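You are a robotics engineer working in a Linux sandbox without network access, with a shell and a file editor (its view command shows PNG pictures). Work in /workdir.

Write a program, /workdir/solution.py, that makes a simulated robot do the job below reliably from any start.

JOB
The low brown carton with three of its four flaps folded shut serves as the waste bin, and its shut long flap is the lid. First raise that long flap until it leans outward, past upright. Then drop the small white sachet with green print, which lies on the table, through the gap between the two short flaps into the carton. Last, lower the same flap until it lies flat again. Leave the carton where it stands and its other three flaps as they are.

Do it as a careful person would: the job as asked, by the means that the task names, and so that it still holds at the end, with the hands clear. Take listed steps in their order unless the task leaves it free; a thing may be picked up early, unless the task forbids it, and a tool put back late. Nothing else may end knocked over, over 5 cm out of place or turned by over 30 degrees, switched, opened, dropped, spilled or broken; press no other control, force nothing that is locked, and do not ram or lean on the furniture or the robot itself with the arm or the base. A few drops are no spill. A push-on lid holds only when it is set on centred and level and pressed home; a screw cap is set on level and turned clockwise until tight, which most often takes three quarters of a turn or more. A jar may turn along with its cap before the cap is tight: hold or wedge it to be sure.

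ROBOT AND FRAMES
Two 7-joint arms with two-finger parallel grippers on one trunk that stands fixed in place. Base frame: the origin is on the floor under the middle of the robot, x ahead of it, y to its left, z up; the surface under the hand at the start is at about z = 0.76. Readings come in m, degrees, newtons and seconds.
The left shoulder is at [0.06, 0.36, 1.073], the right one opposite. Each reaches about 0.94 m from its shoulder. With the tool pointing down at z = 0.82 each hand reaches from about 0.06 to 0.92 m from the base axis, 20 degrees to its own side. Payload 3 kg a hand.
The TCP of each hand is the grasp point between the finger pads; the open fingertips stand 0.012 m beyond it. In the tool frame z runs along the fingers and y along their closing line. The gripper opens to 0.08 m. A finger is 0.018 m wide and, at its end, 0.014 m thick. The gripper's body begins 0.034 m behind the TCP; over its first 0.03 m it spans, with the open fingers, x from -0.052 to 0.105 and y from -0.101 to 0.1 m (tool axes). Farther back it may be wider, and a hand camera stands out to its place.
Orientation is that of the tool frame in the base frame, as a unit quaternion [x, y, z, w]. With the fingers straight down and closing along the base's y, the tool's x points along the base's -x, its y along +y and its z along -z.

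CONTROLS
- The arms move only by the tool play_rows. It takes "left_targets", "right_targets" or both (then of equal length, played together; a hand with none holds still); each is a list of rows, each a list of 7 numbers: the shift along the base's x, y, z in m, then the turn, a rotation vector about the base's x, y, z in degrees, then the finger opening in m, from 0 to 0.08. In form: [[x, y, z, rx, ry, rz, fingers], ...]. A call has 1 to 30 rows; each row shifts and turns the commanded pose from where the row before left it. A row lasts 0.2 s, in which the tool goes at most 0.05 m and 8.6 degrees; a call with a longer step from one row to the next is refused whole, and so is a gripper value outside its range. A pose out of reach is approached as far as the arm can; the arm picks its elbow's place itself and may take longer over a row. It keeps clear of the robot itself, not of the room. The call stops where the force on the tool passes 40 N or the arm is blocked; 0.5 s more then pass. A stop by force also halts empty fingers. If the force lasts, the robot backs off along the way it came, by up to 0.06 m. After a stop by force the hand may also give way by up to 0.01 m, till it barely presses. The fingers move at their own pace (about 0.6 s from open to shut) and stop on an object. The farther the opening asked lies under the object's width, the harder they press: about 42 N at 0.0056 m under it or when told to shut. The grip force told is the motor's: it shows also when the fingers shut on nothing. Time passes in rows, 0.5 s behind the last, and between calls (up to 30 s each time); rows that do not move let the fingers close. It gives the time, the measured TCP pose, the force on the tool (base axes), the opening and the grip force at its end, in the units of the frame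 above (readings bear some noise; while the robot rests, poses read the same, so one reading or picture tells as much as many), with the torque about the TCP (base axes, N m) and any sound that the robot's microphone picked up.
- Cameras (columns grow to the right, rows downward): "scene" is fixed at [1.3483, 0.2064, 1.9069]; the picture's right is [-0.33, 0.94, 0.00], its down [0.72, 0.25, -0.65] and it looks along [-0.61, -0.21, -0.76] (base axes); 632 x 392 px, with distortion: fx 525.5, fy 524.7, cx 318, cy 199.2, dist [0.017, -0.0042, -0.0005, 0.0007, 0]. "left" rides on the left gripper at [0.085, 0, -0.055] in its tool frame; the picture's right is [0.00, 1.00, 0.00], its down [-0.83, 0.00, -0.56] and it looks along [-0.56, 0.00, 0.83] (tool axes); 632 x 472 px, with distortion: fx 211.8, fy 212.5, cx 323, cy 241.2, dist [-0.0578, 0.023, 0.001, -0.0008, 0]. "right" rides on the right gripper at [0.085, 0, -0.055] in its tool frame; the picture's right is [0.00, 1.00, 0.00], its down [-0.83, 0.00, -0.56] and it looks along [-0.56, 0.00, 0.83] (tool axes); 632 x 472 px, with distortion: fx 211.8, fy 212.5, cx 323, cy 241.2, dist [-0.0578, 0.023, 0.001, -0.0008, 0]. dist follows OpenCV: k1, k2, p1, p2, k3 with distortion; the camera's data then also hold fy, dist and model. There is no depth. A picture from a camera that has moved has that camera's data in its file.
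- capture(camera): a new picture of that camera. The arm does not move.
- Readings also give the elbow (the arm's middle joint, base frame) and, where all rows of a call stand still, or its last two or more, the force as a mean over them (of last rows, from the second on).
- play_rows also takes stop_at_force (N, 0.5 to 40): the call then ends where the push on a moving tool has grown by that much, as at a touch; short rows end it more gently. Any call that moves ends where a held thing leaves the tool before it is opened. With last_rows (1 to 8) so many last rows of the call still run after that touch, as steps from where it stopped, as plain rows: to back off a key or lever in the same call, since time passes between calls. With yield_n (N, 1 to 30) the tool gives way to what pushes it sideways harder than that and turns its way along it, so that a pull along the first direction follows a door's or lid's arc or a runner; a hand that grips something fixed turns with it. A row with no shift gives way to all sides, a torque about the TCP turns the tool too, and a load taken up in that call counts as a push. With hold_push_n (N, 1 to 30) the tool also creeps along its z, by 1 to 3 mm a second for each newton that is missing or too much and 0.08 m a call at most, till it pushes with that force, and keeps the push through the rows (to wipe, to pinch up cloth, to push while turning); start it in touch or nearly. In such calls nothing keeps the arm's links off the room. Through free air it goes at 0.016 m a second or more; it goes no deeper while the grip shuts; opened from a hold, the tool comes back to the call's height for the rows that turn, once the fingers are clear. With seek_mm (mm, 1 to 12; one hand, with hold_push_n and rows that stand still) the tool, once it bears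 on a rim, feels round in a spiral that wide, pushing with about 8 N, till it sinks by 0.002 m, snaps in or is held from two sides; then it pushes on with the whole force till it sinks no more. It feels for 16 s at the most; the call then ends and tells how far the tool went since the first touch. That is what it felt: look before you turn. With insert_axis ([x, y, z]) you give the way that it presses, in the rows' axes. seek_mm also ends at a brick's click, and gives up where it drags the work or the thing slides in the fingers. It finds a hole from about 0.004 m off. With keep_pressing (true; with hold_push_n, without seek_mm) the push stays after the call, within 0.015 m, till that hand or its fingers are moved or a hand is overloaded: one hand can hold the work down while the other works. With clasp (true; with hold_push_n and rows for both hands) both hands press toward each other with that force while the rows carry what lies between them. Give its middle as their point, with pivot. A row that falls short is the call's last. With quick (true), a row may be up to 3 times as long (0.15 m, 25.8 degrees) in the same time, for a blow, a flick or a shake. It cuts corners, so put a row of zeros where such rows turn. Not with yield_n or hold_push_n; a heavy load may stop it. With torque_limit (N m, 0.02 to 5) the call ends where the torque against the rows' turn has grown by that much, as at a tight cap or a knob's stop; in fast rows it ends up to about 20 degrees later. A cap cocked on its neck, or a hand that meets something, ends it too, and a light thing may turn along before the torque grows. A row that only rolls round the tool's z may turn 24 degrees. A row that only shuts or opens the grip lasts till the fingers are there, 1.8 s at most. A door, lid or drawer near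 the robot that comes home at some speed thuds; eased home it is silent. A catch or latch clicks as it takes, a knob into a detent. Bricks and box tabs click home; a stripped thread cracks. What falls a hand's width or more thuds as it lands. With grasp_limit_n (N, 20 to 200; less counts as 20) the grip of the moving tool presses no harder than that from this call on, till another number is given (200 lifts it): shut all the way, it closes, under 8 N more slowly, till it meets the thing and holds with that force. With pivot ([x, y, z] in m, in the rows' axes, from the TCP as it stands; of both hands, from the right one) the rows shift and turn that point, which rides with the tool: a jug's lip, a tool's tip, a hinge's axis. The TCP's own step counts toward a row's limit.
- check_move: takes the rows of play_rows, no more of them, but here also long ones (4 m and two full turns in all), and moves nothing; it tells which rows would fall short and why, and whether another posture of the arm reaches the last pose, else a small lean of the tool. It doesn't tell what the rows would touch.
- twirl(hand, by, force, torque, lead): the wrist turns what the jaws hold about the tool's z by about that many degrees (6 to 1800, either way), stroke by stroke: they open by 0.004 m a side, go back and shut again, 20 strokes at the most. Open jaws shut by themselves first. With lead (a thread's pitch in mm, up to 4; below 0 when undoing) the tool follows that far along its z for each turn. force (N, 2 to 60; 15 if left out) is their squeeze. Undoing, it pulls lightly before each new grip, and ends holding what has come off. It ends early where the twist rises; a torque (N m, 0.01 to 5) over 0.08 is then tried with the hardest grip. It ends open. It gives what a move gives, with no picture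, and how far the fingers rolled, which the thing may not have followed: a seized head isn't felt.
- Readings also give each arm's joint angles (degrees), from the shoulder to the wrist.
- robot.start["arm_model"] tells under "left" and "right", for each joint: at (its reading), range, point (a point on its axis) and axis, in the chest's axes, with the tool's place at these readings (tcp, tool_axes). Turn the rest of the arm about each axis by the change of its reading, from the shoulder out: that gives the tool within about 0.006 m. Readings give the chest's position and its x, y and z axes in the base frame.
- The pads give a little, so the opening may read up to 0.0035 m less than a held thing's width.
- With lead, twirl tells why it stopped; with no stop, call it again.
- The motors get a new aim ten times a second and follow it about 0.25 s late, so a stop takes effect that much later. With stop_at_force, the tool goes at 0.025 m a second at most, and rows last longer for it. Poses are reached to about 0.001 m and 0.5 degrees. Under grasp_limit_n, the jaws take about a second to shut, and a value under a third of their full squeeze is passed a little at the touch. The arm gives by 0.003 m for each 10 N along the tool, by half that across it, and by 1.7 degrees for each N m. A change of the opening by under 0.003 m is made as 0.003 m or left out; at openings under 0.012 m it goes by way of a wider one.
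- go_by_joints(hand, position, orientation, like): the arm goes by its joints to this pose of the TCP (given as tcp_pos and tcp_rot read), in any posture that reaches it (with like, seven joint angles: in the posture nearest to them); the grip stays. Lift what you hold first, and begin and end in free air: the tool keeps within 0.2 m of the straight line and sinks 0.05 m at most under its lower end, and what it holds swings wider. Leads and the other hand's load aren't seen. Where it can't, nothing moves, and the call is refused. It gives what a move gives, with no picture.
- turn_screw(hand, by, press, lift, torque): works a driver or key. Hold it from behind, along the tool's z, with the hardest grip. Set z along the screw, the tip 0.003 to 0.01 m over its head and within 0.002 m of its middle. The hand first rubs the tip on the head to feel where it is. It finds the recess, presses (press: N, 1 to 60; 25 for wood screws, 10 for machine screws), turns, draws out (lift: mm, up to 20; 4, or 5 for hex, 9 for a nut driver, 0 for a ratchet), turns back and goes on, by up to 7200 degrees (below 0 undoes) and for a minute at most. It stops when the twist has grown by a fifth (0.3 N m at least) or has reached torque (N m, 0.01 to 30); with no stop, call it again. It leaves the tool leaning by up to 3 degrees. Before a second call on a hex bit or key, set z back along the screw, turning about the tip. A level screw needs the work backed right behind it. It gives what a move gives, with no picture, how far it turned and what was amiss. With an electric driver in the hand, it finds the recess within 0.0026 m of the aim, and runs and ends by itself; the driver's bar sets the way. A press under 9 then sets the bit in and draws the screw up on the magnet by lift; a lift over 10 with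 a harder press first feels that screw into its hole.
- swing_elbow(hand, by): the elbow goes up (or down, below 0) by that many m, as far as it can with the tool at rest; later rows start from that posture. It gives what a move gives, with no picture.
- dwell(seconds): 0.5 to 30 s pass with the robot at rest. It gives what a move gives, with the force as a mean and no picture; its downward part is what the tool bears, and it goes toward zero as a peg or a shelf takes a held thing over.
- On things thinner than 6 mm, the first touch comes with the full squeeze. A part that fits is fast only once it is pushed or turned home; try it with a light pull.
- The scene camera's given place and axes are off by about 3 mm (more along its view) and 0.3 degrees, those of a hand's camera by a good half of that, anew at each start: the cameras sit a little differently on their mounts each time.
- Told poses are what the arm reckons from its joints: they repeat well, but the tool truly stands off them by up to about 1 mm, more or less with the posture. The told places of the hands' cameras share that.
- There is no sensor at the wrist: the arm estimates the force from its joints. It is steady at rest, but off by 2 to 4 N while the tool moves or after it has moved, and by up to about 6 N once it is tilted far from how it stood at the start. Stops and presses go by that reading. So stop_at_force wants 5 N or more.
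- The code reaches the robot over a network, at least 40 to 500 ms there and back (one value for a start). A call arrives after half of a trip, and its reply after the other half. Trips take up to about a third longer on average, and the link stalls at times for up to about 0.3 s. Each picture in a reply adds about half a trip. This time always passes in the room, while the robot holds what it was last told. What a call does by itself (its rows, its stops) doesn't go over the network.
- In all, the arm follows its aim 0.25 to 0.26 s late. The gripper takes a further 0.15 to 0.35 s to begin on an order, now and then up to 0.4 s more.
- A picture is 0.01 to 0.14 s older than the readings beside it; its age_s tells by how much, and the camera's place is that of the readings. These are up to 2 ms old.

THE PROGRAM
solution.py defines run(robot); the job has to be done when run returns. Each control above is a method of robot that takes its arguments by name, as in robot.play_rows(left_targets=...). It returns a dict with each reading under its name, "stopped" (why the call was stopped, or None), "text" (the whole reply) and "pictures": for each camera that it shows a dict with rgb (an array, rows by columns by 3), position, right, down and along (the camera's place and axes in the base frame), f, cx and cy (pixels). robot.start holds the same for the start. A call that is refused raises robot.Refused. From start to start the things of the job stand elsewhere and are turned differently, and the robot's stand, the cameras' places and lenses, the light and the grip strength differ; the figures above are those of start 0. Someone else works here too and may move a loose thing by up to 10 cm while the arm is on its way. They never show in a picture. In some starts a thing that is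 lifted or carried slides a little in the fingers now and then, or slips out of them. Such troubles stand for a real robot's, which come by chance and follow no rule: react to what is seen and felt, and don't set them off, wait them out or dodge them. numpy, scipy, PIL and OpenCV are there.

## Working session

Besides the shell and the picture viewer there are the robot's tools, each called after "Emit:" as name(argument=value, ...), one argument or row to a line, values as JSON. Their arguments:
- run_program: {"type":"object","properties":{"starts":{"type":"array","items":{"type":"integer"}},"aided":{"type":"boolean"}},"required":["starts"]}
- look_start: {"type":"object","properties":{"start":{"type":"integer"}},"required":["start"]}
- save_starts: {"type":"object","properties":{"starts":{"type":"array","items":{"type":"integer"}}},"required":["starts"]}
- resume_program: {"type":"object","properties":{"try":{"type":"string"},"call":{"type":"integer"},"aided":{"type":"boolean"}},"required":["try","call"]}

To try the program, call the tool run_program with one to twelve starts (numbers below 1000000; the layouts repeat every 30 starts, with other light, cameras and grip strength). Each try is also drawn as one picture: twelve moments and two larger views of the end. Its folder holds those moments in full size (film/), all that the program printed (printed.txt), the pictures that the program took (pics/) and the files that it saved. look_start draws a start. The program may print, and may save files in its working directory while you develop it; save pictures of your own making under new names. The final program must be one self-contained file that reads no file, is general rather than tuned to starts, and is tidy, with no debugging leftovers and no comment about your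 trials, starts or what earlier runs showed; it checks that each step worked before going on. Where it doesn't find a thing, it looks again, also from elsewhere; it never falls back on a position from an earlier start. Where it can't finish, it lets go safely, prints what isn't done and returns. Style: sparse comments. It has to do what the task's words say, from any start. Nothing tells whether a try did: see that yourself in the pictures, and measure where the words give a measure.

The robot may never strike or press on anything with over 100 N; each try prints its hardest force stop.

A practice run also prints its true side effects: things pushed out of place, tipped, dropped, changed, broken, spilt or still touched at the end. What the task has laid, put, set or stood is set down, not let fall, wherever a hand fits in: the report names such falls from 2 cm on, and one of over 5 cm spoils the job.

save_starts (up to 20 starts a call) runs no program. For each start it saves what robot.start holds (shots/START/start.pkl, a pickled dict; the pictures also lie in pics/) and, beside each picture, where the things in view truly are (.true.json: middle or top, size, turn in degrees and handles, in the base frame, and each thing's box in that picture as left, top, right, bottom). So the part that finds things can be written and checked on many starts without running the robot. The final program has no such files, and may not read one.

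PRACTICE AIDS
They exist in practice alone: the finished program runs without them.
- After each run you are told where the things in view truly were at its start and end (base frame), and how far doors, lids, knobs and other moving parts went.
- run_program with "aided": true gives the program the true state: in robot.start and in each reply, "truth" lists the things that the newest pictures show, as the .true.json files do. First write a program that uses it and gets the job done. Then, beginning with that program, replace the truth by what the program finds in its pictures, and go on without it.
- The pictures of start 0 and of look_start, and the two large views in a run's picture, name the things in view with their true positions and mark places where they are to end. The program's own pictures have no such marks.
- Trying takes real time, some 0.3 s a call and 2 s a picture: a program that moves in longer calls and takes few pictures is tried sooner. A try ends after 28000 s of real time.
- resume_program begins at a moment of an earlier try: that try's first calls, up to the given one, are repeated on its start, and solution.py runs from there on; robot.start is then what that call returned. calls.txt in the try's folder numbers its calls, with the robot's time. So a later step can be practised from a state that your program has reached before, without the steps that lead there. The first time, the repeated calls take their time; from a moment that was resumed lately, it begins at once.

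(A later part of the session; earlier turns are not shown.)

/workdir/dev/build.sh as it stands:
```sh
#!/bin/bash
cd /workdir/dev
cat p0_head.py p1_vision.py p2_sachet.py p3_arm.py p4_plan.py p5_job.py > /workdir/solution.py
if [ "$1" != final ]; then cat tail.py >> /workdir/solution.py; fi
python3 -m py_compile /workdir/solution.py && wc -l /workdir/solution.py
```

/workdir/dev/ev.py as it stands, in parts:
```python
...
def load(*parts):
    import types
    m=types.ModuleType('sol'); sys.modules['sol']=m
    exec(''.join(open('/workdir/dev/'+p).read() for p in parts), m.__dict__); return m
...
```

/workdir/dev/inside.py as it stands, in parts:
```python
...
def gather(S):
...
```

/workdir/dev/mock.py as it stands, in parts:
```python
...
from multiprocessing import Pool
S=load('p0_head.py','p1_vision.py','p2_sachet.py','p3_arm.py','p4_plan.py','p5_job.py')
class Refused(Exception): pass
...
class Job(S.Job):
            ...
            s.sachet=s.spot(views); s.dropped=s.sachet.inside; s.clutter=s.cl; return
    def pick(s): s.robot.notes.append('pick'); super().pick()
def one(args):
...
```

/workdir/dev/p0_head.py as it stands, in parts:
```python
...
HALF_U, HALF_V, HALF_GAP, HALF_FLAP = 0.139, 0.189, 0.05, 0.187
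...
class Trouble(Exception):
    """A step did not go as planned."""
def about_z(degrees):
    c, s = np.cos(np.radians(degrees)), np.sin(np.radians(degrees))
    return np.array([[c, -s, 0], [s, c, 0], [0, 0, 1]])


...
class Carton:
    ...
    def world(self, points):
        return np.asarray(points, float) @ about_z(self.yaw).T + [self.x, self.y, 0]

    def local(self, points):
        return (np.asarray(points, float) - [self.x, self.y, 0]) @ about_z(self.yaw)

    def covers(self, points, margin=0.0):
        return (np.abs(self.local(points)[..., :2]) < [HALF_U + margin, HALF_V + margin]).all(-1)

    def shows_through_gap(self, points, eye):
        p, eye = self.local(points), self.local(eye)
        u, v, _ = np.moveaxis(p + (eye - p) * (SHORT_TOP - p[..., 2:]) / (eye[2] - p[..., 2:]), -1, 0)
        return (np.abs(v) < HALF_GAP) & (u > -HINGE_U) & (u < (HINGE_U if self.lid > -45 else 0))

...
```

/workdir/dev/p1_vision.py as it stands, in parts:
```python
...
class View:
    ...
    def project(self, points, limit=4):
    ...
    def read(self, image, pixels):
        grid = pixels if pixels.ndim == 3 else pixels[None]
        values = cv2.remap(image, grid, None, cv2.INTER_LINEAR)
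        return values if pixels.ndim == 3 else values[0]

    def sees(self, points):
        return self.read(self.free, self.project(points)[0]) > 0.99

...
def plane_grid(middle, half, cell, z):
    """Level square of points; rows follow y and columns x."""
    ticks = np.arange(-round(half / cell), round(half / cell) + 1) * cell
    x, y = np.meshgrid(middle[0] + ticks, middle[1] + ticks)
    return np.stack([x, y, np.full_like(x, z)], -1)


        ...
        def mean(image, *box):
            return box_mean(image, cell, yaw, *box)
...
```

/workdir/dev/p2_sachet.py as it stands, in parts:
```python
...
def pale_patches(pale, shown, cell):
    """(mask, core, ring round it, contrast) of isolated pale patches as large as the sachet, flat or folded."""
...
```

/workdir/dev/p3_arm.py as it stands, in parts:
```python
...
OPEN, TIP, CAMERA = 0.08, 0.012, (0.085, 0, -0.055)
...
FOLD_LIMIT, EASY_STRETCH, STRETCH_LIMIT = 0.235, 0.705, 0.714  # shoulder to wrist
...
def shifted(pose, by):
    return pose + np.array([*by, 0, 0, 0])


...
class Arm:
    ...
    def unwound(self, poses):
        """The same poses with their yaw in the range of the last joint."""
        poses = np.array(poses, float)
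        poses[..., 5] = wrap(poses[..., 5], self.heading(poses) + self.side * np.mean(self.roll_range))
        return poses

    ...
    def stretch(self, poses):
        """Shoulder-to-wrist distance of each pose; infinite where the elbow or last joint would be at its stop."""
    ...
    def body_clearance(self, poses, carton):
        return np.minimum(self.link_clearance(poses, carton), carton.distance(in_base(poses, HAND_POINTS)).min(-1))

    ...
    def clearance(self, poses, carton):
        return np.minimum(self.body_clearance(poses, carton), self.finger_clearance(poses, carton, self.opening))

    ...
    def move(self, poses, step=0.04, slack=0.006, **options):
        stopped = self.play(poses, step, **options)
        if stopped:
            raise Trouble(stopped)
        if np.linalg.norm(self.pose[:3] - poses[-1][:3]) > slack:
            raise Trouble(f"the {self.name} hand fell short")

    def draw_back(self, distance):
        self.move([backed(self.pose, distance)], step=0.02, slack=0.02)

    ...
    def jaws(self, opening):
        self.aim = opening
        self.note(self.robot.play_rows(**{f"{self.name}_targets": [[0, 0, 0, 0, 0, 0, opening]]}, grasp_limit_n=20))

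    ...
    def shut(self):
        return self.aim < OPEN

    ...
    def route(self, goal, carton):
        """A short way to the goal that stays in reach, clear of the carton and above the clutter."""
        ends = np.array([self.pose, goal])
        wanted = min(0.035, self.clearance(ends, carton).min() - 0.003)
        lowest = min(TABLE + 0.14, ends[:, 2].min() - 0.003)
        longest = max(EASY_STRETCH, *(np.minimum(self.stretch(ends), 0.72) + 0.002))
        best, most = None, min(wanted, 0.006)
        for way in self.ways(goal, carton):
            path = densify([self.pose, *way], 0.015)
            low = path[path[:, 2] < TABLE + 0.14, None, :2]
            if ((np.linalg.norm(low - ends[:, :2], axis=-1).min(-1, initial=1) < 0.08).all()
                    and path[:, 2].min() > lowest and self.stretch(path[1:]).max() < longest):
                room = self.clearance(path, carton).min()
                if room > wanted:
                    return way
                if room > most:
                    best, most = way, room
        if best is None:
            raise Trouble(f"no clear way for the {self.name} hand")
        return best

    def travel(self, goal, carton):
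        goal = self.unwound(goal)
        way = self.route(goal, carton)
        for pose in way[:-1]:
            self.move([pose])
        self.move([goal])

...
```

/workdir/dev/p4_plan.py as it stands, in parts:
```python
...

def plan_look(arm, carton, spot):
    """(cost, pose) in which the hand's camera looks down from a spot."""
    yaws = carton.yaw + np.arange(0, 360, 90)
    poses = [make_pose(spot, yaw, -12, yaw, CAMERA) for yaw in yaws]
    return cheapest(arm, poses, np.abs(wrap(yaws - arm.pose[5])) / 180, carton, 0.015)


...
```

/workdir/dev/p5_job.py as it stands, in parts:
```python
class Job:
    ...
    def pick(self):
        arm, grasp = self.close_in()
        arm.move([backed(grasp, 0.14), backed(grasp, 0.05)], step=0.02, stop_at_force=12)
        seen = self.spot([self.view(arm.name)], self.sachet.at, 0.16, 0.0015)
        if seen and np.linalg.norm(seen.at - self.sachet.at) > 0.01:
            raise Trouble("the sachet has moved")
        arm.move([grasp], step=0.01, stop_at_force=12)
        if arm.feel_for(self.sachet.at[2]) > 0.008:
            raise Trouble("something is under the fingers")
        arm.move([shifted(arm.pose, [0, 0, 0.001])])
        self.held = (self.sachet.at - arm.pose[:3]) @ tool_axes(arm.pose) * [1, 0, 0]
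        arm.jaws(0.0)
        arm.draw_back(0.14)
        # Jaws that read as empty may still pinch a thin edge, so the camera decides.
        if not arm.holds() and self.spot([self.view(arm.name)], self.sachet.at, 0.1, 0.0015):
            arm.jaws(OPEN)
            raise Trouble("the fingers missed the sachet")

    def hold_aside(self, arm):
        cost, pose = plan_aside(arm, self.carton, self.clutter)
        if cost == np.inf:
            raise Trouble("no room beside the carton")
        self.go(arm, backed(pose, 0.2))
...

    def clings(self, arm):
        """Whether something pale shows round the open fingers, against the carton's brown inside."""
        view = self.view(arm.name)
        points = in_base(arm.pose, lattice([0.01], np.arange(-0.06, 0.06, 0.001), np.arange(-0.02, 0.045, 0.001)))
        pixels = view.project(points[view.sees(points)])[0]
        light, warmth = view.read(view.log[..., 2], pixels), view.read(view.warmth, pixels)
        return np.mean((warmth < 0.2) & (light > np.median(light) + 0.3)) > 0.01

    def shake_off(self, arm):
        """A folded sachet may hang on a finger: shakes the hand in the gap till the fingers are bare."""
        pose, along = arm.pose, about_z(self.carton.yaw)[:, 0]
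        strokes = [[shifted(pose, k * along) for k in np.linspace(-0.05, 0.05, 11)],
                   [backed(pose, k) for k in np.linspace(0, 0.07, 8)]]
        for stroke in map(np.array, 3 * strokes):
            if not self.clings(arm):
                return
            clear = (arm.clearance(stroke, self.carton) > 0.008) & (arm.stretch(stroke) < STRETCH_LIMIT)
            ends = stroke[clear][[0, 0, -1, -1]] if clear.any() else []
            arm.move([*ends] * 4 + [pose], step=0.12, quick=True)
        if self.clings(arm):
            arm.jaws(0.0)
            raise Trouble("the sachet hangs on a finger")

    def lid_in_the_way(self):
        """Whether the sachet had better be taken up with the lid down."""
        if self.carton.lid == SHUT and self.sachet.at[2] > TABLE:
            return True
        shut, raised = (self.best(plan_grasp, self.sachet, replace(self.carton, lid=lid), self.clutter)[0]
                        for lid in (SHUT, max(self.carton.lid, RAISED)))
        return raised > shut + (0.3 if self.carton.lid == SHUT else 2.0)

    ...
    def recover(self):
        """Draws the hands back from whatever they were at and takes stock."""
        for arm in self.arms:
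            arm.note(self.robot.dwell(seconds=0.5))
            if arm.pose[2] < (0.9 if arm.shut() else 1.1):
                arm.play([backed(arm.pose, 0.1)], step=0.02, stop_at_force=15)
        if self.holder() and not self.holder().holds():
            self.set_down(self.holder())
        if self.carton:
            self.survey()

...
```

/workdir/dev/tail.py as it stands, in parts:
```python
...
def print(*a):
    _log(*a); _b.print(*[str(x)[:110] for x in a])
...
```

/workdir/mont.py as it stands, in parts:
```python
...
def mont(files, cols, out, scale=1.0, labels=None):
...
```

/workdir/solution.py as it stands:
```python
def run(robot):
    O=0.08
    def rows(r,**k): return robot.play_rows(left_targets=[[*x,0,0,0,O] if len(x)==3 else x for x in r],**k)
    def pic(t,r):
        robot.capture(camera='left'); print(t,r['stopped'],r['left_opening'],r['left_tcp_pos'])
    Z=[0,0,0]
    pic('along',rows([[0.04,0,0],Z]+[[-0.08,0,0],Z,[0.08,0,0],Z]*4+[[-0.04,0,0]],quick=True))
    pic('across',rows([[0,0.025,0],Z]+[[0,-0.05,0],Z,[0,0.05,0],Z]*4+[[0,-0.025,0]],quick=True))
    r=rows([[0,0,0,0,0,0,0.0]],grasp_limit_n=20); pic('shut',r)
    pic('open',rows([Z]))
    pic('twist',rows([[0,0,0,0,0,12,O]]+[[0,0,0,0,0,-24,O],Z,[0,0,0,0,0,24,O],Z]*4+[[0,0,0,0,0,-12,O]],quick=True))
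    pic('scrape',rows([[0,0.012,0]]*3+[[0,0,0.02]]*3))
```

View /workdir/v/b.png

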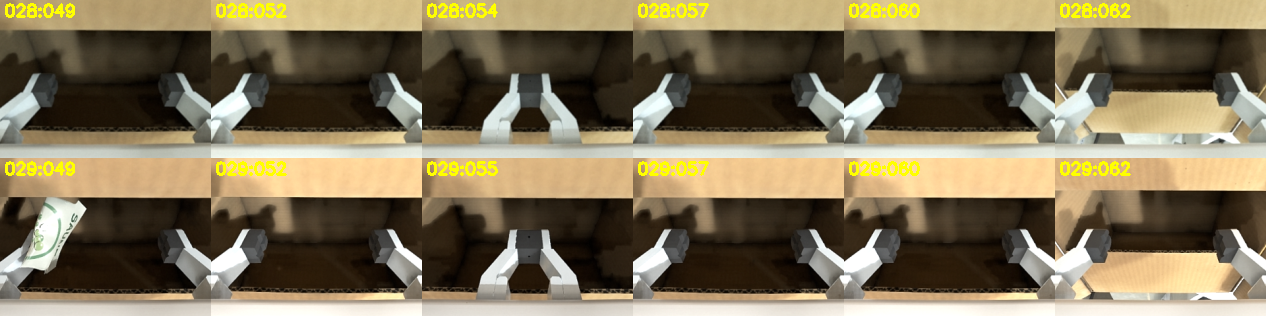

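```bash
cd /workdir/dev; python3 - <<'E'
s=open('p5_job.py').read()
old=s[s.index("        arm.jaws(OPEN)\n        self.shake_off(arm)"):s.index("    def clings")]
s=s.replace(old,'''        arm.jaws(OPEN)
        self.trail.append(arm.rest[:2])
        self.shake_off(arm)
        self.dropped = True
        arm.draw_back(0.12)

''')
old=s[s.index("    def shake_off"):s.index("    def lid_in_the_way")]
s=s.replace(old,'''    def shake_off(self, arm):
        """A folded sachet may hang on a finger: works it off inside the gap till the fingers are bare."""
        pose = arm.pose
        for heading in (90, 0, None) * 3:
            if not self.clings(arm):
                return
            if heading is None:
                arm.jaws(0.0)
                arm.jaws(OPEN)
            else:
                a, b = plan_shake(arm, self.carton, self.carton.yaw + heading)
                arm.move([a, a, b, b] * 4 + [pose], step=0.1, quick=True)
        if self.clings(arm):
            raise Trouble("the sachet hangs on a finger")

''')
assert "(0.9 if arm.shut() else 1.1)" in s
s=s.replace("(0.9 if arm.shut() else 1.1)","(0.95 if arm.shut() else 1.1)")
open('p5_job.py','w').write(s)

s=open('p4_plan.py').read()
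s=s.replace('''def plan_look(''','''def plan_shake(arm, carton, heading):
    """The ends of a level stroke through the hand's pose that keeps the fingers off the gap's edges."""
    shifts = np.arange(-8, 9) * 0.005
    poses = np.array([shifted(arm.pose, about_z(heading) @ [shift, 0, 0]) for shift in shifts])
    free = np.abs(carton.local(poses[:, :3])[:, 1]) < HALF_GAP - 0.02
    free &= (arm.body_clearance(poses, carton) > 0.005) & (arm.stretch(poses) < STRETCH_LIMIT)
    return poses[free | (shifts == 0)][[0, -1]]


def plan_look(''')
open('p4_plan.py','w').write(s)

s=open('p3_arm.py').read()
old="        wanted = min(0.035, self.clearance(ends, carton).min() - 0.003)\n"
assert old in s
s=s.replace(old,"        wanted = np.clip(self.clearance(ends, carton).min() - 0.003, 0, 0.035)\n")
old='''        goal = self.unwound(goal)
        way = self.route(goal, carton)
'''
assert old in s
s=s.replace(old,'''        if self.clearance(self.pose[None], carton)[0] <= 0:
            self.draw_back(0.08)
'''+old)
open('p3_arm.py','w').write(s)
E
./build.sh
python3 - <<'E'
s=open('/workdir/dev/mock.py').read()
if 'def clings' not in s:
    s=s.replace("    def pick(s): s.robot","    def clings(s,arm):\n        s.robot.notes.append([round(float(np.linalg.norm(np.subtract(*S.plan_shake(arm,s.carton,s.carton.yaw+h))[:3])),3) for h in (90,0)]); return False\n    def pick(s): s.robot")
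    open('/workdir/dev/mock.py','w').write(s)
E
time python3 mock.py | cut -c1-100; cat inject.py | head -70; cat mkinj.py
```

```text
1157 /workdir/solution.py
0 ok ['pick', 'up', 'in', [0.06, 0.08], 'dn'] 28 0.009 0.704 [0.222 0.192] [0.801 0.142] 5
1 ok ['up', 'pick', 'in', [0.055, 0.08], 'dn'] 28 0.019 0.7 [0.179 0.236] [0.801 0.092] 6
2 ok ['up', 'pick', 'in', [0.06, 0.08], 'dn'] 29 0.025 0.683 [0.137 0.277] [0.751 0.092] 8
3 ok ['up', 'pick', 'in', [0.055, 0.08], 'dn'] 28 0.008 0.676 [0.133 0.223] [0.751 0.092] 14
4 ok ['up', 'pick', 'in', [0.05, 0.08], 'dn'] 29 0.019 0.707 [0.16  0.262] [0.801 0.092] 8
5 ok ['pick', 'up', 'in', [0.06, 0.08], 'dn'] 28 0.013 0.704 [0.269 0.185] [0.801 0.142] 4
6 ok ['pick', 'up', 'in', [0.06, 0.08], 'dn'] 29 0.009 0.704 [0.203 0.164] [0.801 0.142] 6
7 ok ['up', 'pick', 'in', [0.05, 0.08], 'dn'] 28 0.025 0.639 [0.156 0.286] [0.701 0.142] 11
8 ok ['pick', 'up', 'in', [0.05, 0.08], 'dn'] 29 0.017 0.657 [0.276 0.218] [0.751 0.142] 5
9 ok ['pick', 'up', 'in', [0.055, 0.08], 'dn'] 29 0.017 0.694 [0.204 0.277] [0.801 0.092] 6
10 ok ['pick', 'up', 'in', [0.06, 0.08], 'dn'] 28 0.014 0.704 [0.265 0.24 ] [0.801 0.142] 5
11 ok ['pick', 'up', 'in', [0.055, 0.08], 'dn'] 31 0.019 0.639 [0.261 0.295] [0.801 0.142] 5
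12 ok ['pick', 'up', 'in', [0.06, 0.08], 'dn'] 29 0.017 0.639 [0.218 0.27 ] [0.701 0.142] 6
13 ok ['pick', 'up', 'in', [0.055, 0.08], 'dn'] 29 0.012 0.627 [0.277 0.217] [0.701 0.142] 5
14 ok ['up', 'pick', 'in', [0.05, 0.08], 'dn'] 29 0.021 0.704 [0.158 0.265] [0.801 0.142] 7
15 ok ['up', 'pick', 'in', [0.055, 0.08], 'dn'] 28 0.016 0.701 [0.136 0.244] [0.801 0.142] 10
16 ok ['up', 'pick', 'in', [0.06, 0.08], 'dn'] 28 0.022 0.669 [0.132 0.27 ] [0.751 0.142] 5
17 ok ['up', 'pick', 'in', [0.05, 0.08], 'dn'] 27 0.025 0.592 [0.243 0.418] [0.501 0.702] 5
18 ok ['pick', 'up', 'in', [0.05, 0.08], 'dn'] 29 0.008 0.707 [0.184 0.16 ] [0.801 0.142] 10
19 ok ['up', 'pick', 'in', [0.06, 0.075], 'dn'] 28 0.017 0.706 [0.169 0.269] [0.801 0.092] 9
20 ok ['up', 'pick', 'in', [0.055, 0.08], 'dn'] 28 0.02 0.688 [0.177 0.251] [0.801 0.192] 6
21 ok ['up', 'pick', 'in', [0.055, 0.08], 'dn'] 28 0.012 0.609 [0.135 0.233] [0.601 0.142] 16
22 ok ['pick', 'up', 'in', [0.055, 0.08], 'dn'] 29 0.009 0.715 [0.201 0.194] [0.801 0.092] 7
23 ok ['up', 'pick', 'in', [0.05, 0.08], 'dn'] 28 0.017 0.691 [0.138 0.26 ] [0.801 0.192] 6
24 ok ['pick', 'up', 'in', [0.05, 0.08], 'dn'] 29 0.025 0.657 [0.272 0.297] [0.751 0.192] 5
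25 ok ['up', 'pick', 'in', [0.055, 0.08], 'dn'] 28 0.017 0.696 [0.12  0.245] [0.801 0.092] 8
26 ok ['pick', 'up', 'in', [0.055, 0.08], 'dn'] 29 0.021 0.65 [0.222 0.275] [0.701 0.142] 6
27 ok ['pick', 'up', 'in', [0.06, 0.08], 'dn'] 28 0.009 0.691 [0.221 0.211] [0.801 0.192] 4
28 ok ['up', 'pick', 'in', [0.055, 0.08], 'dn'] 28 0.025 0.704 [0.182 0.288] [0.801 0.142] 5
29 ok ['pick', 'up', 'in', [0.055, 0.08], 'dn'] 29 0.009 0.7 [0.198 0.191] [0.801 0.192] 5


# ---- development: injected drops ----
_INJ = __TABLE__
def _scenario():
    c = _g('small stock carton', 'centre')
    for (x, y), v in _INJ.items():
        if abs(c[0] - x) < 0.002 and abs(c[1] - y) < 0.002: return v
_done = []
def _inject(job, arm, when):
    sc = _scenario()
    if _done or not sc or sc[0] != when: return
    _done.append(1)
    pose = make_pose(job.carton.world(sc[1]), job.carton.yaw - arm.side * 90)
    job.go(arm, arm.in_reach(pose))
    arm.jaws(OPEN); job.robot.dwell(seconds=1); arm.jaws(0.0)
    raise Trouble(f"injected drop {sc}")
_drop, _aside = Job.drop, Job.hold_aside
def _d(self, arm): _inject(self, arm, "drop"); return _drop(self, arm)
def _a(self, arm): _inject(self, arm, "aside"); return _aside(self, arm)
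Job.drop, Job.hold_aside = _d, _a

def _belief(name):
    f = getattr(Job, name)
    def g(self, *a):
        sc = _scenario()
        if not _done and sc and sc[0] == name:
            _done.append(1); _log("injected belief", sc)
            if name == "close_in": self.sachet = replace(self.sachet, at=self.sachet.at + [*sc[1][:2], 0], yaw=self.sachet.yaw + sc[1][2]); self.trail = [self.sachet.at]
            else: self.carton = replace(self.carton, x=self.carton.x + sc[1][0], y=self.carton.y + sc[1][1], yaw=self.carton.yaw + sc[1][2])
        return f(self, *a)
    setattr(Job, name, g)
for _n in ("close_in", "raise_lid", "lower_lid"): _belief(_n)
from ev import *
import subprocess
T=eval(sys.argv[1]); subprocess.run(['/workdir/dev/build.sh'])
tab={tuple(truth(i)['small stock carton']['centre'][:2]):v for i,v in T.items()}
open('/workdir/solution.py','a').write(open('/workdir/dev/inject.py').read().replace('__TABLE__',repr(tab)))
real	0m38.253s
user	1m14.111s
sys	0m0.436s
```

```bash
cd /workdir/dev; cat > force.py <<'E'


_cl, _cn = Job.clings, [0]
def _c(self, arm):
    _cn[0] += 1
    return _cl(self, arm) or _cn[0] <= 3
Job.clings = _c
E
./build.sh; cat force.py >> ../solution.py
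```

```text
1157 /workdir/solution.py
```

Emit:
run_program(
  starts=[9020,9023,9031,9033,9034,9044,9045,9049,9050,9053],
  aided=true,
)

```text
start 9020: the program ran to its end; ended at 136 s after 57 calls; force stops 0; side effects: none; picture: runs/030_start9020/film.png
truly, at the start (base frame, m): small stock carton back flap middle [0.689, -0.057, 0.912], turned to -90.0 degrees (shut -90.0, open 60.0); fennel sachet middle [0.801, 0.192, 0.763]; small stock carton middle [0.62, -0.056, 0.833], turned -91.0 degrees; small stock carton front flap middle [0.424, -0.053, 0.946], turned to 60.0 degrees (shut -90.0, open 60.0); small stock carton left flap middle [0.622, 0.062, 0.907], turned to -90.0 degrees (shut -90.0, open 60.0); small stock carton right flap middle [0.618, -0.175, 0.907], turned to -90.0 degrees (shut -90.0, open 60.0)
truly, at the end (base frame, m): small stock carton back flap middle [0.689, -0.057, 0.912], turned to -90.0 degrees (shut -90.0, open 60.0); small stock carton middle [0.62, -0.056, 0.833], turned -91.0 degrees; small stock carton right flap middle [0.618, -0.175, 0.907], turned to -90.0 degrees (shut -90.0, open 60.0)
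truly, parts that move: small stock carton back flap turns from -90 (shut) to 60 (open) degrees: -90 at the start, -90 to 36.3 on the way, -90 at the end; small stock carton front flap turns from -90 (shut) to 60 (open) degrees: 60 at the start, 60 to 60 on the way, 60 at the end; small stock carton left flap turns from -90 (shut) to 60 (open) degrees: -90 at the start, -90 to -90 on the way, -90 at the end; small stock carton right flap turns from -90 (shut) to 60 (open) degrees: -90 at the start, -90 to -90 on the way, -90 at the end

start 9023: the program ran to its end; ended at 136 s after 57 calls; force stops 0; side effects: none; picture: runs/030_start9023/film.png
truly, at the start (base frame, m): small stock carton back flap middle [0.733, -0.069, 0.912], turned to -90.0 degrees (shut -90.0, open 60.0); fennel sachet middle [0.801, 0.192, 0.763]; small stock carton middle [0.664, -0.069, 0.833], turned -90.0 degrees; small stock carton right flap middle [0.664, -0.187, 0.907], turned to -90.0 degrees (shut -90.0, open 60.0); small stock carton front flap middle [0.468, -0.07, 0.946], turned to 60.0 degrees (shut -90.0, open 60.0); small stock carton left flap middle [0.664, 0.049, 0.907], turned to -90.0 degrees (shut -90.0, open 60.0)
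truly, at the end (base frame, m): small stock carton back flap middle [0.733, -0.069, 0.912], turned to -90.0 degrees (shut -90.0, open 60.0); small stock carton middle [0.664, -0.069, 0.833], turned -90.0 degrees; small stock carton front flap middle [0.468, -0.07, 0.946], turned to 60.0 degrees (shut -90.0, open 60.0)
truly, parts that move: small stock carton back flap turns from -90 (shut) to 60 (open) degrees: -90 at the start, -90 to 34.7 on the way, -90 at the end; small stock carton right flap turns from -90 (shut) to 60 (open) degrees: -90 at the start, -90 to -90 on the way, -90 at the end; small stock carton front flap turns from -90 (shut) to 60 (open) degrees: 60 at the start, 60 to 60 on the way, 60 at the end; small stock carton left flap turns from -90 (shut) to 60 (open) degrees: -90 at the start, -90 to -90 on the way, -90 at the end

start 9031: the program ran to its end; ended at 113 s after 57 calls; force stops 0; side effects: none; picture: runs/030_start9031/film.png
truly, at the start (base frame, m): small stock carton back flap middle [0.684, -0.14, 0.912], turned to -90.0 degrees (shut -90.0, open 60.0); fennel sachet middle [0.801, 0.092, 0.763]; small stock carton middle [0.615, -0.138, 0.833], turned -92.0 degrees; small stock carton right flap middle [0.611, -0.256, 0.907], turned to -90.0 degrees (shut -90.0, open 60.0); small stock carton front flap middle [0.419, -0.132, 0.946], turned to 60.0 degrees (shut -90.0, open 60.0); small stock carton left flap middle [0.619, -0.02, 0.907], turned to -90.0 degrees (shut -90.0, open 60.0); thin parcel tape roll middle [0.55, 0.2, 0.778], turned -90.0 degrees
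truly, at the end (base frame, m): small stock carton back flap middle [0.684, -0.14, 0.912], turned to -90.0 degrees (shut -90.0, open 60.0); small stock carton middle [0.615, -0.138, 0.833], turned -92.0 degrees; small stock carton front flap middle [0.419, -0.132, 0.946], turned to 60.0 degrees (shut -90.0, open 60.0); small stock carton right flap middle [0.611, -0.256, 0.907], turned to -90.0 degrees (shut -90.0, open 60.0)
truly, parts that move: small stock carton back flap turns from -90 (shut) to 60 (open) degrees: -90 at the start, -90 to 35.9 on the way, -90 at the end; small stock carton right flap turns from -90 (shut) to 60 (open) degrees: -90 at the start, -90 to -90 on the way, -90 at the end; small stock carton front flap turns from -90 (shut) to 60 (open) degrees: 60 at the start, 60 to 60 on the way, 60 at the end; small stock carton left flap turns from -90 (shut) to 60 (open) degrees: -90 at the start, -90 to -90 on the way, -90 at the end

start 9033: the program ran to its end; ended at 137 s after 57 calls; force stops 0; side effects: none; picture: runs/030_start9033/film.png
truly, at the start (base frame, m): small stock carton back flap middle [0.687, -0.131, 0.912], turned to -90.0 degrees (shut -90.0, open 60.0); fennel sachet middle [0.751, 0.092, 0.763]; small stock carton middle [0.618, -0.131, 0.833], turned -90.0 degrees; small stock carton right flap middle [0.618, -0.249, 0.907], turned to -90.0 degrees (shut -90.0, open 60.0); small stock carton left flap middle [0.618, -0.013, 0.907], turned to -90.0 degrees (shut -90.0, open 60.0); small stock carton front flap middle [0.422, -0.131, 0.946], turned to 60.0 degrees (shut -90.0, open 60.0); thin parcel tape roll middle [0.5, 0.2, 0.778], turned -90.0 degrees
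truly, at the end (base frame, m): small stock carton back flap middle [0.687, -0.131, 0.912], turned to -90.0 degrees (shut -90.0, open 60.0); small stock carton middle [0.618, -0.131, 0.833], turned -90.0 degrees; small stock carton front flap middle [0.422, -0.131, 0.946], turned to 60.0 degrees (shut -90.0, open 60.0); small stock carton right flap middle [0.618, -0.249, 0.907], turned to -90.0 degrees (shut -90.0, open 60.0)
truly, parts that move: small stock carton back flap turns from -90 (shut) to 60 (open) degrees: -90 at the start, -90 to 37.1 on the way, -90 at the end; small stock carton right flap turns from -90 (shut) to 60 (open) degrees: -90 at the start, -90 to -90 on the way, -90 at the end; small stock carton left flap turns from -90 (shut) to 60 (open) degrees: -90 at the start, -90 to -90 on the way, -90 at the end; small stock carton front flap turns from -90 (shut) to 60 (open) degrees: 60 at the start, 60 to 60 on the way, 60 at the end; dispenser tape wheel turns from 0 (shut) to 360 (open) degrees: -0.1 at the start, -0.1 to -0.1 on the way, -0.1 at the end

start 9034: the program ran to its end; ended at 141 s after 61 calls; force stops 0; side effects: none; picture: runs/030_start9034/film.png
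truly, at the start (base frame, m): small stock carton back flap middle [0.695, -0.164, 0.912], turned to -90.0 degrees (shut -90.0, open 60.0); fennel sachet middle [0.801, 0.092, 0.763]; small stock carton middle [0.626, -0.16, 0.833], turned -93.0 degrees; small stock carton right flap middle [0.619, -0.278, 0.907], turned to -90.0 degrees (shut -90.0, open 60.0); small stock carton left flap middle [0.633, -0.042, 0.907], turned to -90.0 degrees (shut -90.0, open 60.0); small stock carton front flap middle [0.43, -0.148, 0.946], turned to 60.0 degrees (shut -90.0, open 60.0)
truly, at the end (base frame, m): small stock carton back flap middle [0.695, -0.164, 0.912], turned to -90.0 degrees (shut -90.0, open 60.0); small stock carton middle [0.626, -0.16, 0.833], turned -93.0 degrees; small stock carton front flap middle [0.43, -0.148, 0.946], turned to 60.0 degrees (shut -90.0, open 60.0); small stock carton right flap middle [0.619, -0.278, 0.907], turned to -90.0 degrees (shut -90.0, open 60.0)
truly, parts that move: small stock carton back flap turns from -90 (shut) to 60 (open) degrees: -90 at the start, -90 to 37 on the way, -90 at the end; small stock carton right flap turns from -90 (shut) to 60 (open) degrees: -90 at the start, -90 to -90 on the way, -90 at the end; small stock carton left flap turns from -90 (shut) to 60 (open) degrees: -90 at the start, -90 to -90 on the way, -90 at the end; small stock carton front flap turns from -90 (shut) to 60 (open) degrees: 60 at the start, 60 to 60 on the way, 60 at the end

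start 9044: the program ran to its end; ended at 110 s after 57 calls; force stops 0; side effects: none; picture: runs/030_start9044/film.png
truly, at the start (base frame, m): small stock carton back flap middle [0.715, -0.125, 0.912], turned to -90.0 degrees (shut -90.0, open 60.0); fennel sachet middle [0.801, 0.142, 0.763]; small stock carton middle [0.646, -0.125, 0.833], turned -90.0 degrees; small stock carton front flap middle [0.45, -0.127, 0.946], turned to 60.0 degrees (shut -90.0, open 60.0); small stock carton right flap middle [0.647, -0.244, 0.907], turned to -90.0 degrees (shut -90.0, open 60.0); small stock carton left flap middle [0.645, -0.007, 0.907], turned to -90.0 degrees (shut -90.0, open 60.0)
truly, at the end (base frame, m): small stock carton back flap middle [0.715, -0.125, 0.912], turned to -90.0 degrees (shut -90.0, open 60.0); small stock carton middle [0.646, -0.125, 0.833], turned -89.0 degrees; small stock carton front flap middle [0.45, -0.127, 0.946], turned to 60.0 degrees (shut -90.0, open 60.0); small stock carton right flap middle [0.647, -0.244, 0.907], turned to -90.0 degrees (shut -90.0, open 60.0)
truly, parts that move: small stock carton back flap turns from -90 (shut) to 60 (open) degrees: -90 at the start, -90 to 36.1 on the way, -90 at the end; small stock carton front flap turns from -90 (shut) to 60 (open) degrees: 60 at the start, 60 to 60 on the way, 60 at the end; small stock carton right flap turns from -90 (shut) to 60 (open) degrees: -90 at the start, -90 to -90 on the way, -90 at the end; small stock carton left flap turns from -90 (shut) to 60 (open) degrees: -90 at the start, -90 to -90 on the way, -90 at the end

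start 9045: the program ran to its end; ended at 148 s after 82 calls; force stops 0; side effects: none; picture: runs/030_start9045/film.png
truly, at the start (base frame, m): small stock carton back flap middle [0.734, -0.102, 0.912], turned to -90.0 degrees (shut -90.0, open 60.0); fennel sachet middle [0.801, 0.142, 0.763]; small stock carton middle [0.665, -0.102, 0.833], turned -90.0 degrees; small stock carton right flap middle [0.665, -0.22, 0.907], turned to -90.0 degrees (shut -90.0, open 60.0); small stock carton left flap middle [0.665, 0.016, 0.907], turned to -90.0 degrees (shut -90.0, open 60.0); small stock carton front flap middle [0.469, -0.102, 0.946], turned to 60.0 degrees (shut -90.0, open 60.0)
truly, at the end (base frame, m): small stock carton back flap middle [0.734, -0.102, 0.912], turned to -90.0 degrees (shut -90.0, open 60.0); small stock carton middle [0.665, -0.102, 0.833], turned -90.0 degrees; small stock carton front flap middle [0.469, -0.102, 0.946], turned to 60.0 degrees (shut -90.0, open 60.0); small stock carton right flap middle [0.665, -0.22, 0.907], turned to -90.0 degrees (shut -90.0, open 60.0)
truly, parts that move: small stock carton back flap turns from -90 (shut) to 60 (open) degrees: -90 at the start, -90 to 36.9 on the way, -90 at the end; small stock carton right flap turns from -90 (shut) to 60 (open) degrees: -90 at the start, -90 to -90 on the way, -90 at the end; small stock carton left flap turns from -90 (shut) to 60 (open) degrees: -90 at the start, -90 to -90 on the way, -90 at the end; small stock carton front flap turns from -90 (shut) to 60 (open) degrees: 60 at the start, 60 to 60 on the way, 60 at the end
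The sachet was let go in the gap, but could not be seen inside the carton.

start 9049: the program ran to its end; ended at 132 s after 57 calls; force stops 0; side effects: none; picture: runs/030_start9049/film.png
truly, at the start (base frame, m): small stock carton back flap middle [0.708, -0.179, 0.912], turned to -90.0 degrees (shut -90.0, open 60.0); fennel sachet middle [0.801, 0.092, 0.763]; small stock carton middle [0.639, -0.181, 0.833], turned -89.0 degrees; small stock carton left flap middle [0.636, -0.063, 0.907], turned to -90.0 degrees (shut -90.0, open 60.0); small stock carton right flap middle [0.642, -0.299, 0.907], turned to -90.0 degrees (shut -90.0, open 60.0); small stock carton front flap middle [0.443, -0.186, 0.946], turned to 60.0 degrees (shut -90.0, open 60.0); thin parcel tape roll middle [0.55, 0.2, 0.778], turned -90.0 degrees
truly, at the end (base frame, m): small stock carton back flap middle [0.708, -0.179, 0.912], turned to -90.0 degrees (shut -90.0, open 60.0); small stock carton middle [0.639, -0.181, 0.833], turned -89.0 degrees; small stock carton front flap middle [0.443, -0.186, 0.946], turned to 60.0 degrees (shut -90.0, open 60.0); small stock carton right flap middle [0.642, -0.299, 0.907], turned to -90.0 degrees (shut -90.0, open 60.0)
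truly, parts that move: small stock carton back flap turns from -90 (shut) to 60 (open) degrees: -90 at the start, -90 to 37.3 on the way, -90 at the end; small stock carton left flap turns from -90 (shut) to 60 (open) degrees: -90 at the start, -90 to -90 on the way, -90 at the end; small stock carton right flap turns from -90 (shut) to 60 (open) degrees: -90 at the start, -90 to -90 on the way, -90 at the end; small stock carton front flap turns from -90 (shut) to 60 (open) degrees: 60 at the start, 60 to 60 on the way, 60 at the end

start 9050: the program ran to its end; ended at 118 s after 58 calls; force stops 0; side effects: none; picture: runs/030_start9050/film.png
truly, at the start (base frame, m): small stock carton back flap middle [0.689, -0.057, 0.912], turned to -90.0 degrees (shut -90.0, open 60.0); fennel sachet middle [0.801, 0.192, 0.763]; small stock carton middle [0.62, -0.056, 0.833], turned -91.0 degrees; small stock carton left flap middle [0.622, 0.062, 0.907], turned to -90.0 degrees (shut -90.0, open 60.0); small stock carton right flap middle [0.618, -0.175, 0.907], turned to -90.0 degrees (shut -90.0, open 60.0); small stock carton front flap middle [0.424, -0.053, 0.946], turned to 60.0 degrees (shut -90.0, open 60.0); thin parcel tape roll middle [0.55, 0.3, 0.778], turned -90.0 degrees
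truly, at the end (base frame, m): small stock carton back flap middle [0.689, -0.057, 0.912], turned to -90.0 degrees (shut -90.0, open 60.0); small stock carton middle [0.62, -0.056, 0.833], turned -91.0 degrees; small stock carton right flap middle [0.618, -0.175, 0.907], turned to -90.0 degrees (shut -90.0, open 60.0)
truly, parts that move: small stock carton back flap turns from -90 (shut) to 60 (open) degrees: -90 at the start, -90 to 35.7 on the way, -90 at the end; small stock carton left flap turns from -90 (shut) to 60 (open) degrees: -90 at the start, -90 to -90 on the way, -90 at the end; small stock carton right flap turns from -90 (shut) to 60 (open) degrees: -90 at the start, -90 to -90 on the way, -90 at the end; small stock carton front flap turns from -90 (shut) to 60 (open) degrees: 60 at the start, 60 to 60 on the way, 60 at the end

start 9053: the program ran to its end; ended at 122 s after 57 calls; force stops 0; side effects: none; picture: runs/030_start9053/film.png
truly, at the start (base frame, m): small stock carton back flap middle [0.733, -0.069, 0.912], turned to -90.0 degrees (shut -90.0, open 60.0); fennel sachet middle [0.801, 0.192, 0.763]; small stock carton middle [0.664, -0.069, 0.833], turned -90.0 degrees; small stock carton left flap middle [0.664, 0.049, 0.907], turned to -90.0 degrees (shut -90.0, open 60.0); small stock carton right flap middle [0.664, -0.187, 0.907], turned to -90.0 degrees (shut -90.0, open 60.0); small stock carton front flap middle [0.468, -0.07, 0.946], turned to 60.0 degrees (shut -90.0, open 60.0)
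truly, at the end (base frame, m): small stock carton back flap middle [0.733, -0.069, 0.912], turned to -90.0 degrees (shut -90.0, open 60.0); small stock carton middle [0.664, -0.069, 0.833], turned -90.0 degrees; small stock carton front flap middle [0.468, -0.07, 0.946], turned to 60.0 degrees (shut -90.0, open 60.0)
truly, parts that move: small stock carton back flap turns from -90 (shut) to 60 (open) degrees: -90 at the start, -90 to 36.6 on the way, -90 at the end; small stock carton left flap turns from -90 (shut) to 60 (open) degrees: -90 at the start, -90 to -90 on the way, -90 at the end; small stock carton right flap turns from -90 (shut) to 60 (open) degrees: -90 at the start, -90 to -90 on the way, -90 at the end; small stock carton front flap turns from -90 (shut) to 60 (open) degrees: 60 at the start, 60 to 60 on the way, 60 at the end
```

```bash
cd /workdir/runs; for d in 030_*; do echo ${d##*start} $(grep -oE 'clings \w+' $d/log.txt | cut -c8 | tr -d '\n') $(grep inside $d/log.txt | cut -c8-70) $(grep END $d/log.txt); done
```

```text
9020 FFFF [ 0.634 -0.044 0.76 ] yaw 80 [0.04 0.029] 1.52 inside TRUE END TRUE [0.62, -0.056, 0.833] -91.0 lid -90.0 sachet [0.633, -0.047, 0.781]
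9023 FFFF [ 0.661 -0.057 0.76 ] yaw 90 [0.044 0.028] 1.49 inside TRUE END TRUE [0.664, -0.069, 0.833] -90.0 lid -90.0 sachet [0.66, -0.055, 0.779]
9031 FFFF [ 0.638 -0.108 0.76 ] yaw 90 [0.046 0.04 ] 0.89 inside TRUE END TRUE [0.615, -0.138, 0.833] -92.0 lid -90.0 sachet [0.637, -0.109, 0.779]
9033 FFFF [ 0.615 -0.127 0.76 ] yaw 177 [0.057 0.05 ] 0.94 inside TRU END TRUE [0.618, -0.131, 0.833] -90.0 lid -90.0 sachet [0.613, -0.126, 0.771]
9034 FFFF [ 0.646 -0.15 0.76 ] yaw 180 [0.054 0.048] 1.23 inside TRU END TRUE [0.626, -0.16, 0.833] -93.0 lid -90.0 sachet [0.643, -0.151, 0.775]
9044 FFFF [ 0.664 -0.116 0.76 ] yaw 107 [0.052 0.03 ] 1.01 inside TRU END TRUE [0.646, -0.125, 0.833] -89.0 lid -90.0 sachet [0.666, -0.111, 0.777]
9045 FFFF het was let go in the gap, but could not be seen inside the car END TRUE [0.665, -0.102, 0.833] -90.0 lid -90.0 sachet [0.665, -0.091, 0.774]
9049 FFFF [ 0.61 -0.186 0.76 ] yaw 95 [0.05 0.032] 2.05 inside TRUE END TRUE [0.639, -0.181, 0.833] -89.0 lid -90.0 sachet [0.601, -0.182, 0.778]
9050 FFFF [ 0.639 -0.05 0.76 ] yaw 90 [0.038 0.026] 1.44 inside TRUE END TRUE [0.62, -0.056, 0.833] -91.0 lid -90.0 sachet [0.634, -0.05, 0.779]
9053 FFFF [ 0.697 -0.072 0.76 ] yaw 9 [0.059 0.047] 1.03 inside TRUE END TRUE [0.664, -0.069, 0.833] -90.0 lid -90.0 sachet [0.688, -0.065, 0.779]
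```

```bash
cd /workdir/dev; cat > t40.py <<'E'
from inside import *
S=load('p0_head.py','p1_vision.py','p2_sachet.py'); G=[g for g in gather(S) if g[4] and (':9045:' in g[0] or ':9031:' in g[0])]
ims=[];ims2=[];lab=[]
for name,view,c,t,ins in G[:5]:
    cell=0.002
    grid=S.plane_grid(c.world([0,0,0]),0.16,cell,0.765); shown=c.covers(grid)&c.shows_through_gap(grid,view.eye)&view.sees(grid); px=view.project(grid)[0]
    pale,warmth,tint=(view.read(im,px) for im in (view.log[...,2],view.warmth,view.tint)); pale=0.8*pale-1.4*warmth
    print(name,c.local(view.eye).round(2))
    for mask,core,ring,contrast in S.pale_patches(pale,shown,cell):
        centre,size,yaw=cv2.minAreaRect(grid[mask][:,:2].astype(np.float32)); size=np.sort(size)[::-1]+cell
        if np.linalg.norm(centre-t[:2])<0.04: print('  ',size.round(3),'fill %.2f con %.2f warm %.2f ring %.2f tint %.3f'%(mask.sum()*cell**2/size.prod(),contrast,np.median(warmth[core]),np.median(warmth[ring]),tint[core].mean()))
    rgb=view.read(np.ascontiguousarray(view.picture['rgb'][...,::-1]),px); im=np.clip(rgb*2.0,0,255).astype(np.uint8); im[~shown]//=3
    ims.append(im); lab.append(name); ims2.append(cv2.cvtColor((np.clip((pale-np.median(pale[shown])+0.5)/1.8,0,1)*255*shown).astype(np.uint8),cv2.COLOR_GRAY2BGR))
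mont(ims+ims2,len(ims),'/workdir/v/b.png',1.5,lab+['']*len(ims))
E
python3 t40.py
```

```text
0:9031:46 [ 0.   -0.    1.05]
   [0.048 0.04 ] fill 0.75 con 0.52 warm 0.23 ring 0.55 tint 0.058
   [0.046 0.04 ] fill 0.69 con 0.59 warm 0.23 ring 0.55 tint 0.059
   [0.042 0.028] fill 0.71 con 0.56 warm 0.19 ring 0.49 tint 0.064
0:9031:48 [ 0.14 -0.18  1.15]
   [0.04  0.025] fill 0.67 con 0.29 warm 0.20 ring 0.48 tint 0.059
   [0.034 0.022] fill 0.75 con 0.32 warm 0.20 ring 0.47 tint 0.061
   [0.031 0.018] fill 0.74 con 0.35 warm 0.20 ring 0.46 tint 0.066
0:9045:46 [-0.    0.    1.05]
   [0.059 0.051] fill 0.75 con 0.09 warm 0.20 ring 0.54 tint 0.056
   [0.057 0.049] fill 0.72 con 0.09 warm 0.19 ring 0.54 tint 0.056
   [0.055 0.049] fill 0.64 con 0.08 warm 0.19 ring 0.53 tint 0.055
   [0.043 0.037] fill 0.64 con 0.07 warm 0.17 ring 0.52 tint 0.054
0:9045:48 [0.   0.05 1.05]
   [0.079 0.062] fill 0.65 con 0.03 warm 0.20 ring 0.55 tint 0.053
   [0.059 0.052] fill 0.76 con 0.16 warm 0.18 ring 0.54 tint 0.054
   [0.05  0.038] fill 0.74 con 0.05 warm 0.18 ring 0.54 tint 0.061
   [0.025 0.024] fill 0.66 con 0.07 warm 0.15 ring 0.28 tint 0.068
0:9045:50 [-0.   -0.05  1.05]
   [0.058 0.051] fill 0.80 con 0.10 warm 0.20 ring 0.53 tint 0.062
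   [0.057 0.049] fill 0.73 con 0.09 warm 0.19 ring 0.53 tint 0.063
   [0.055 0.047] fill 0.67 con 0.07 warm 0.20 ring 0.53 tint 0.065
   [0.045 0.037] fill 0.75 con -0.07 warm 0.18 ring 0.51 tint 0.065
   [0.034 0.019] fill 0.68 con 0.12 warm 0.14 ring 0.32 tint 0.056
```

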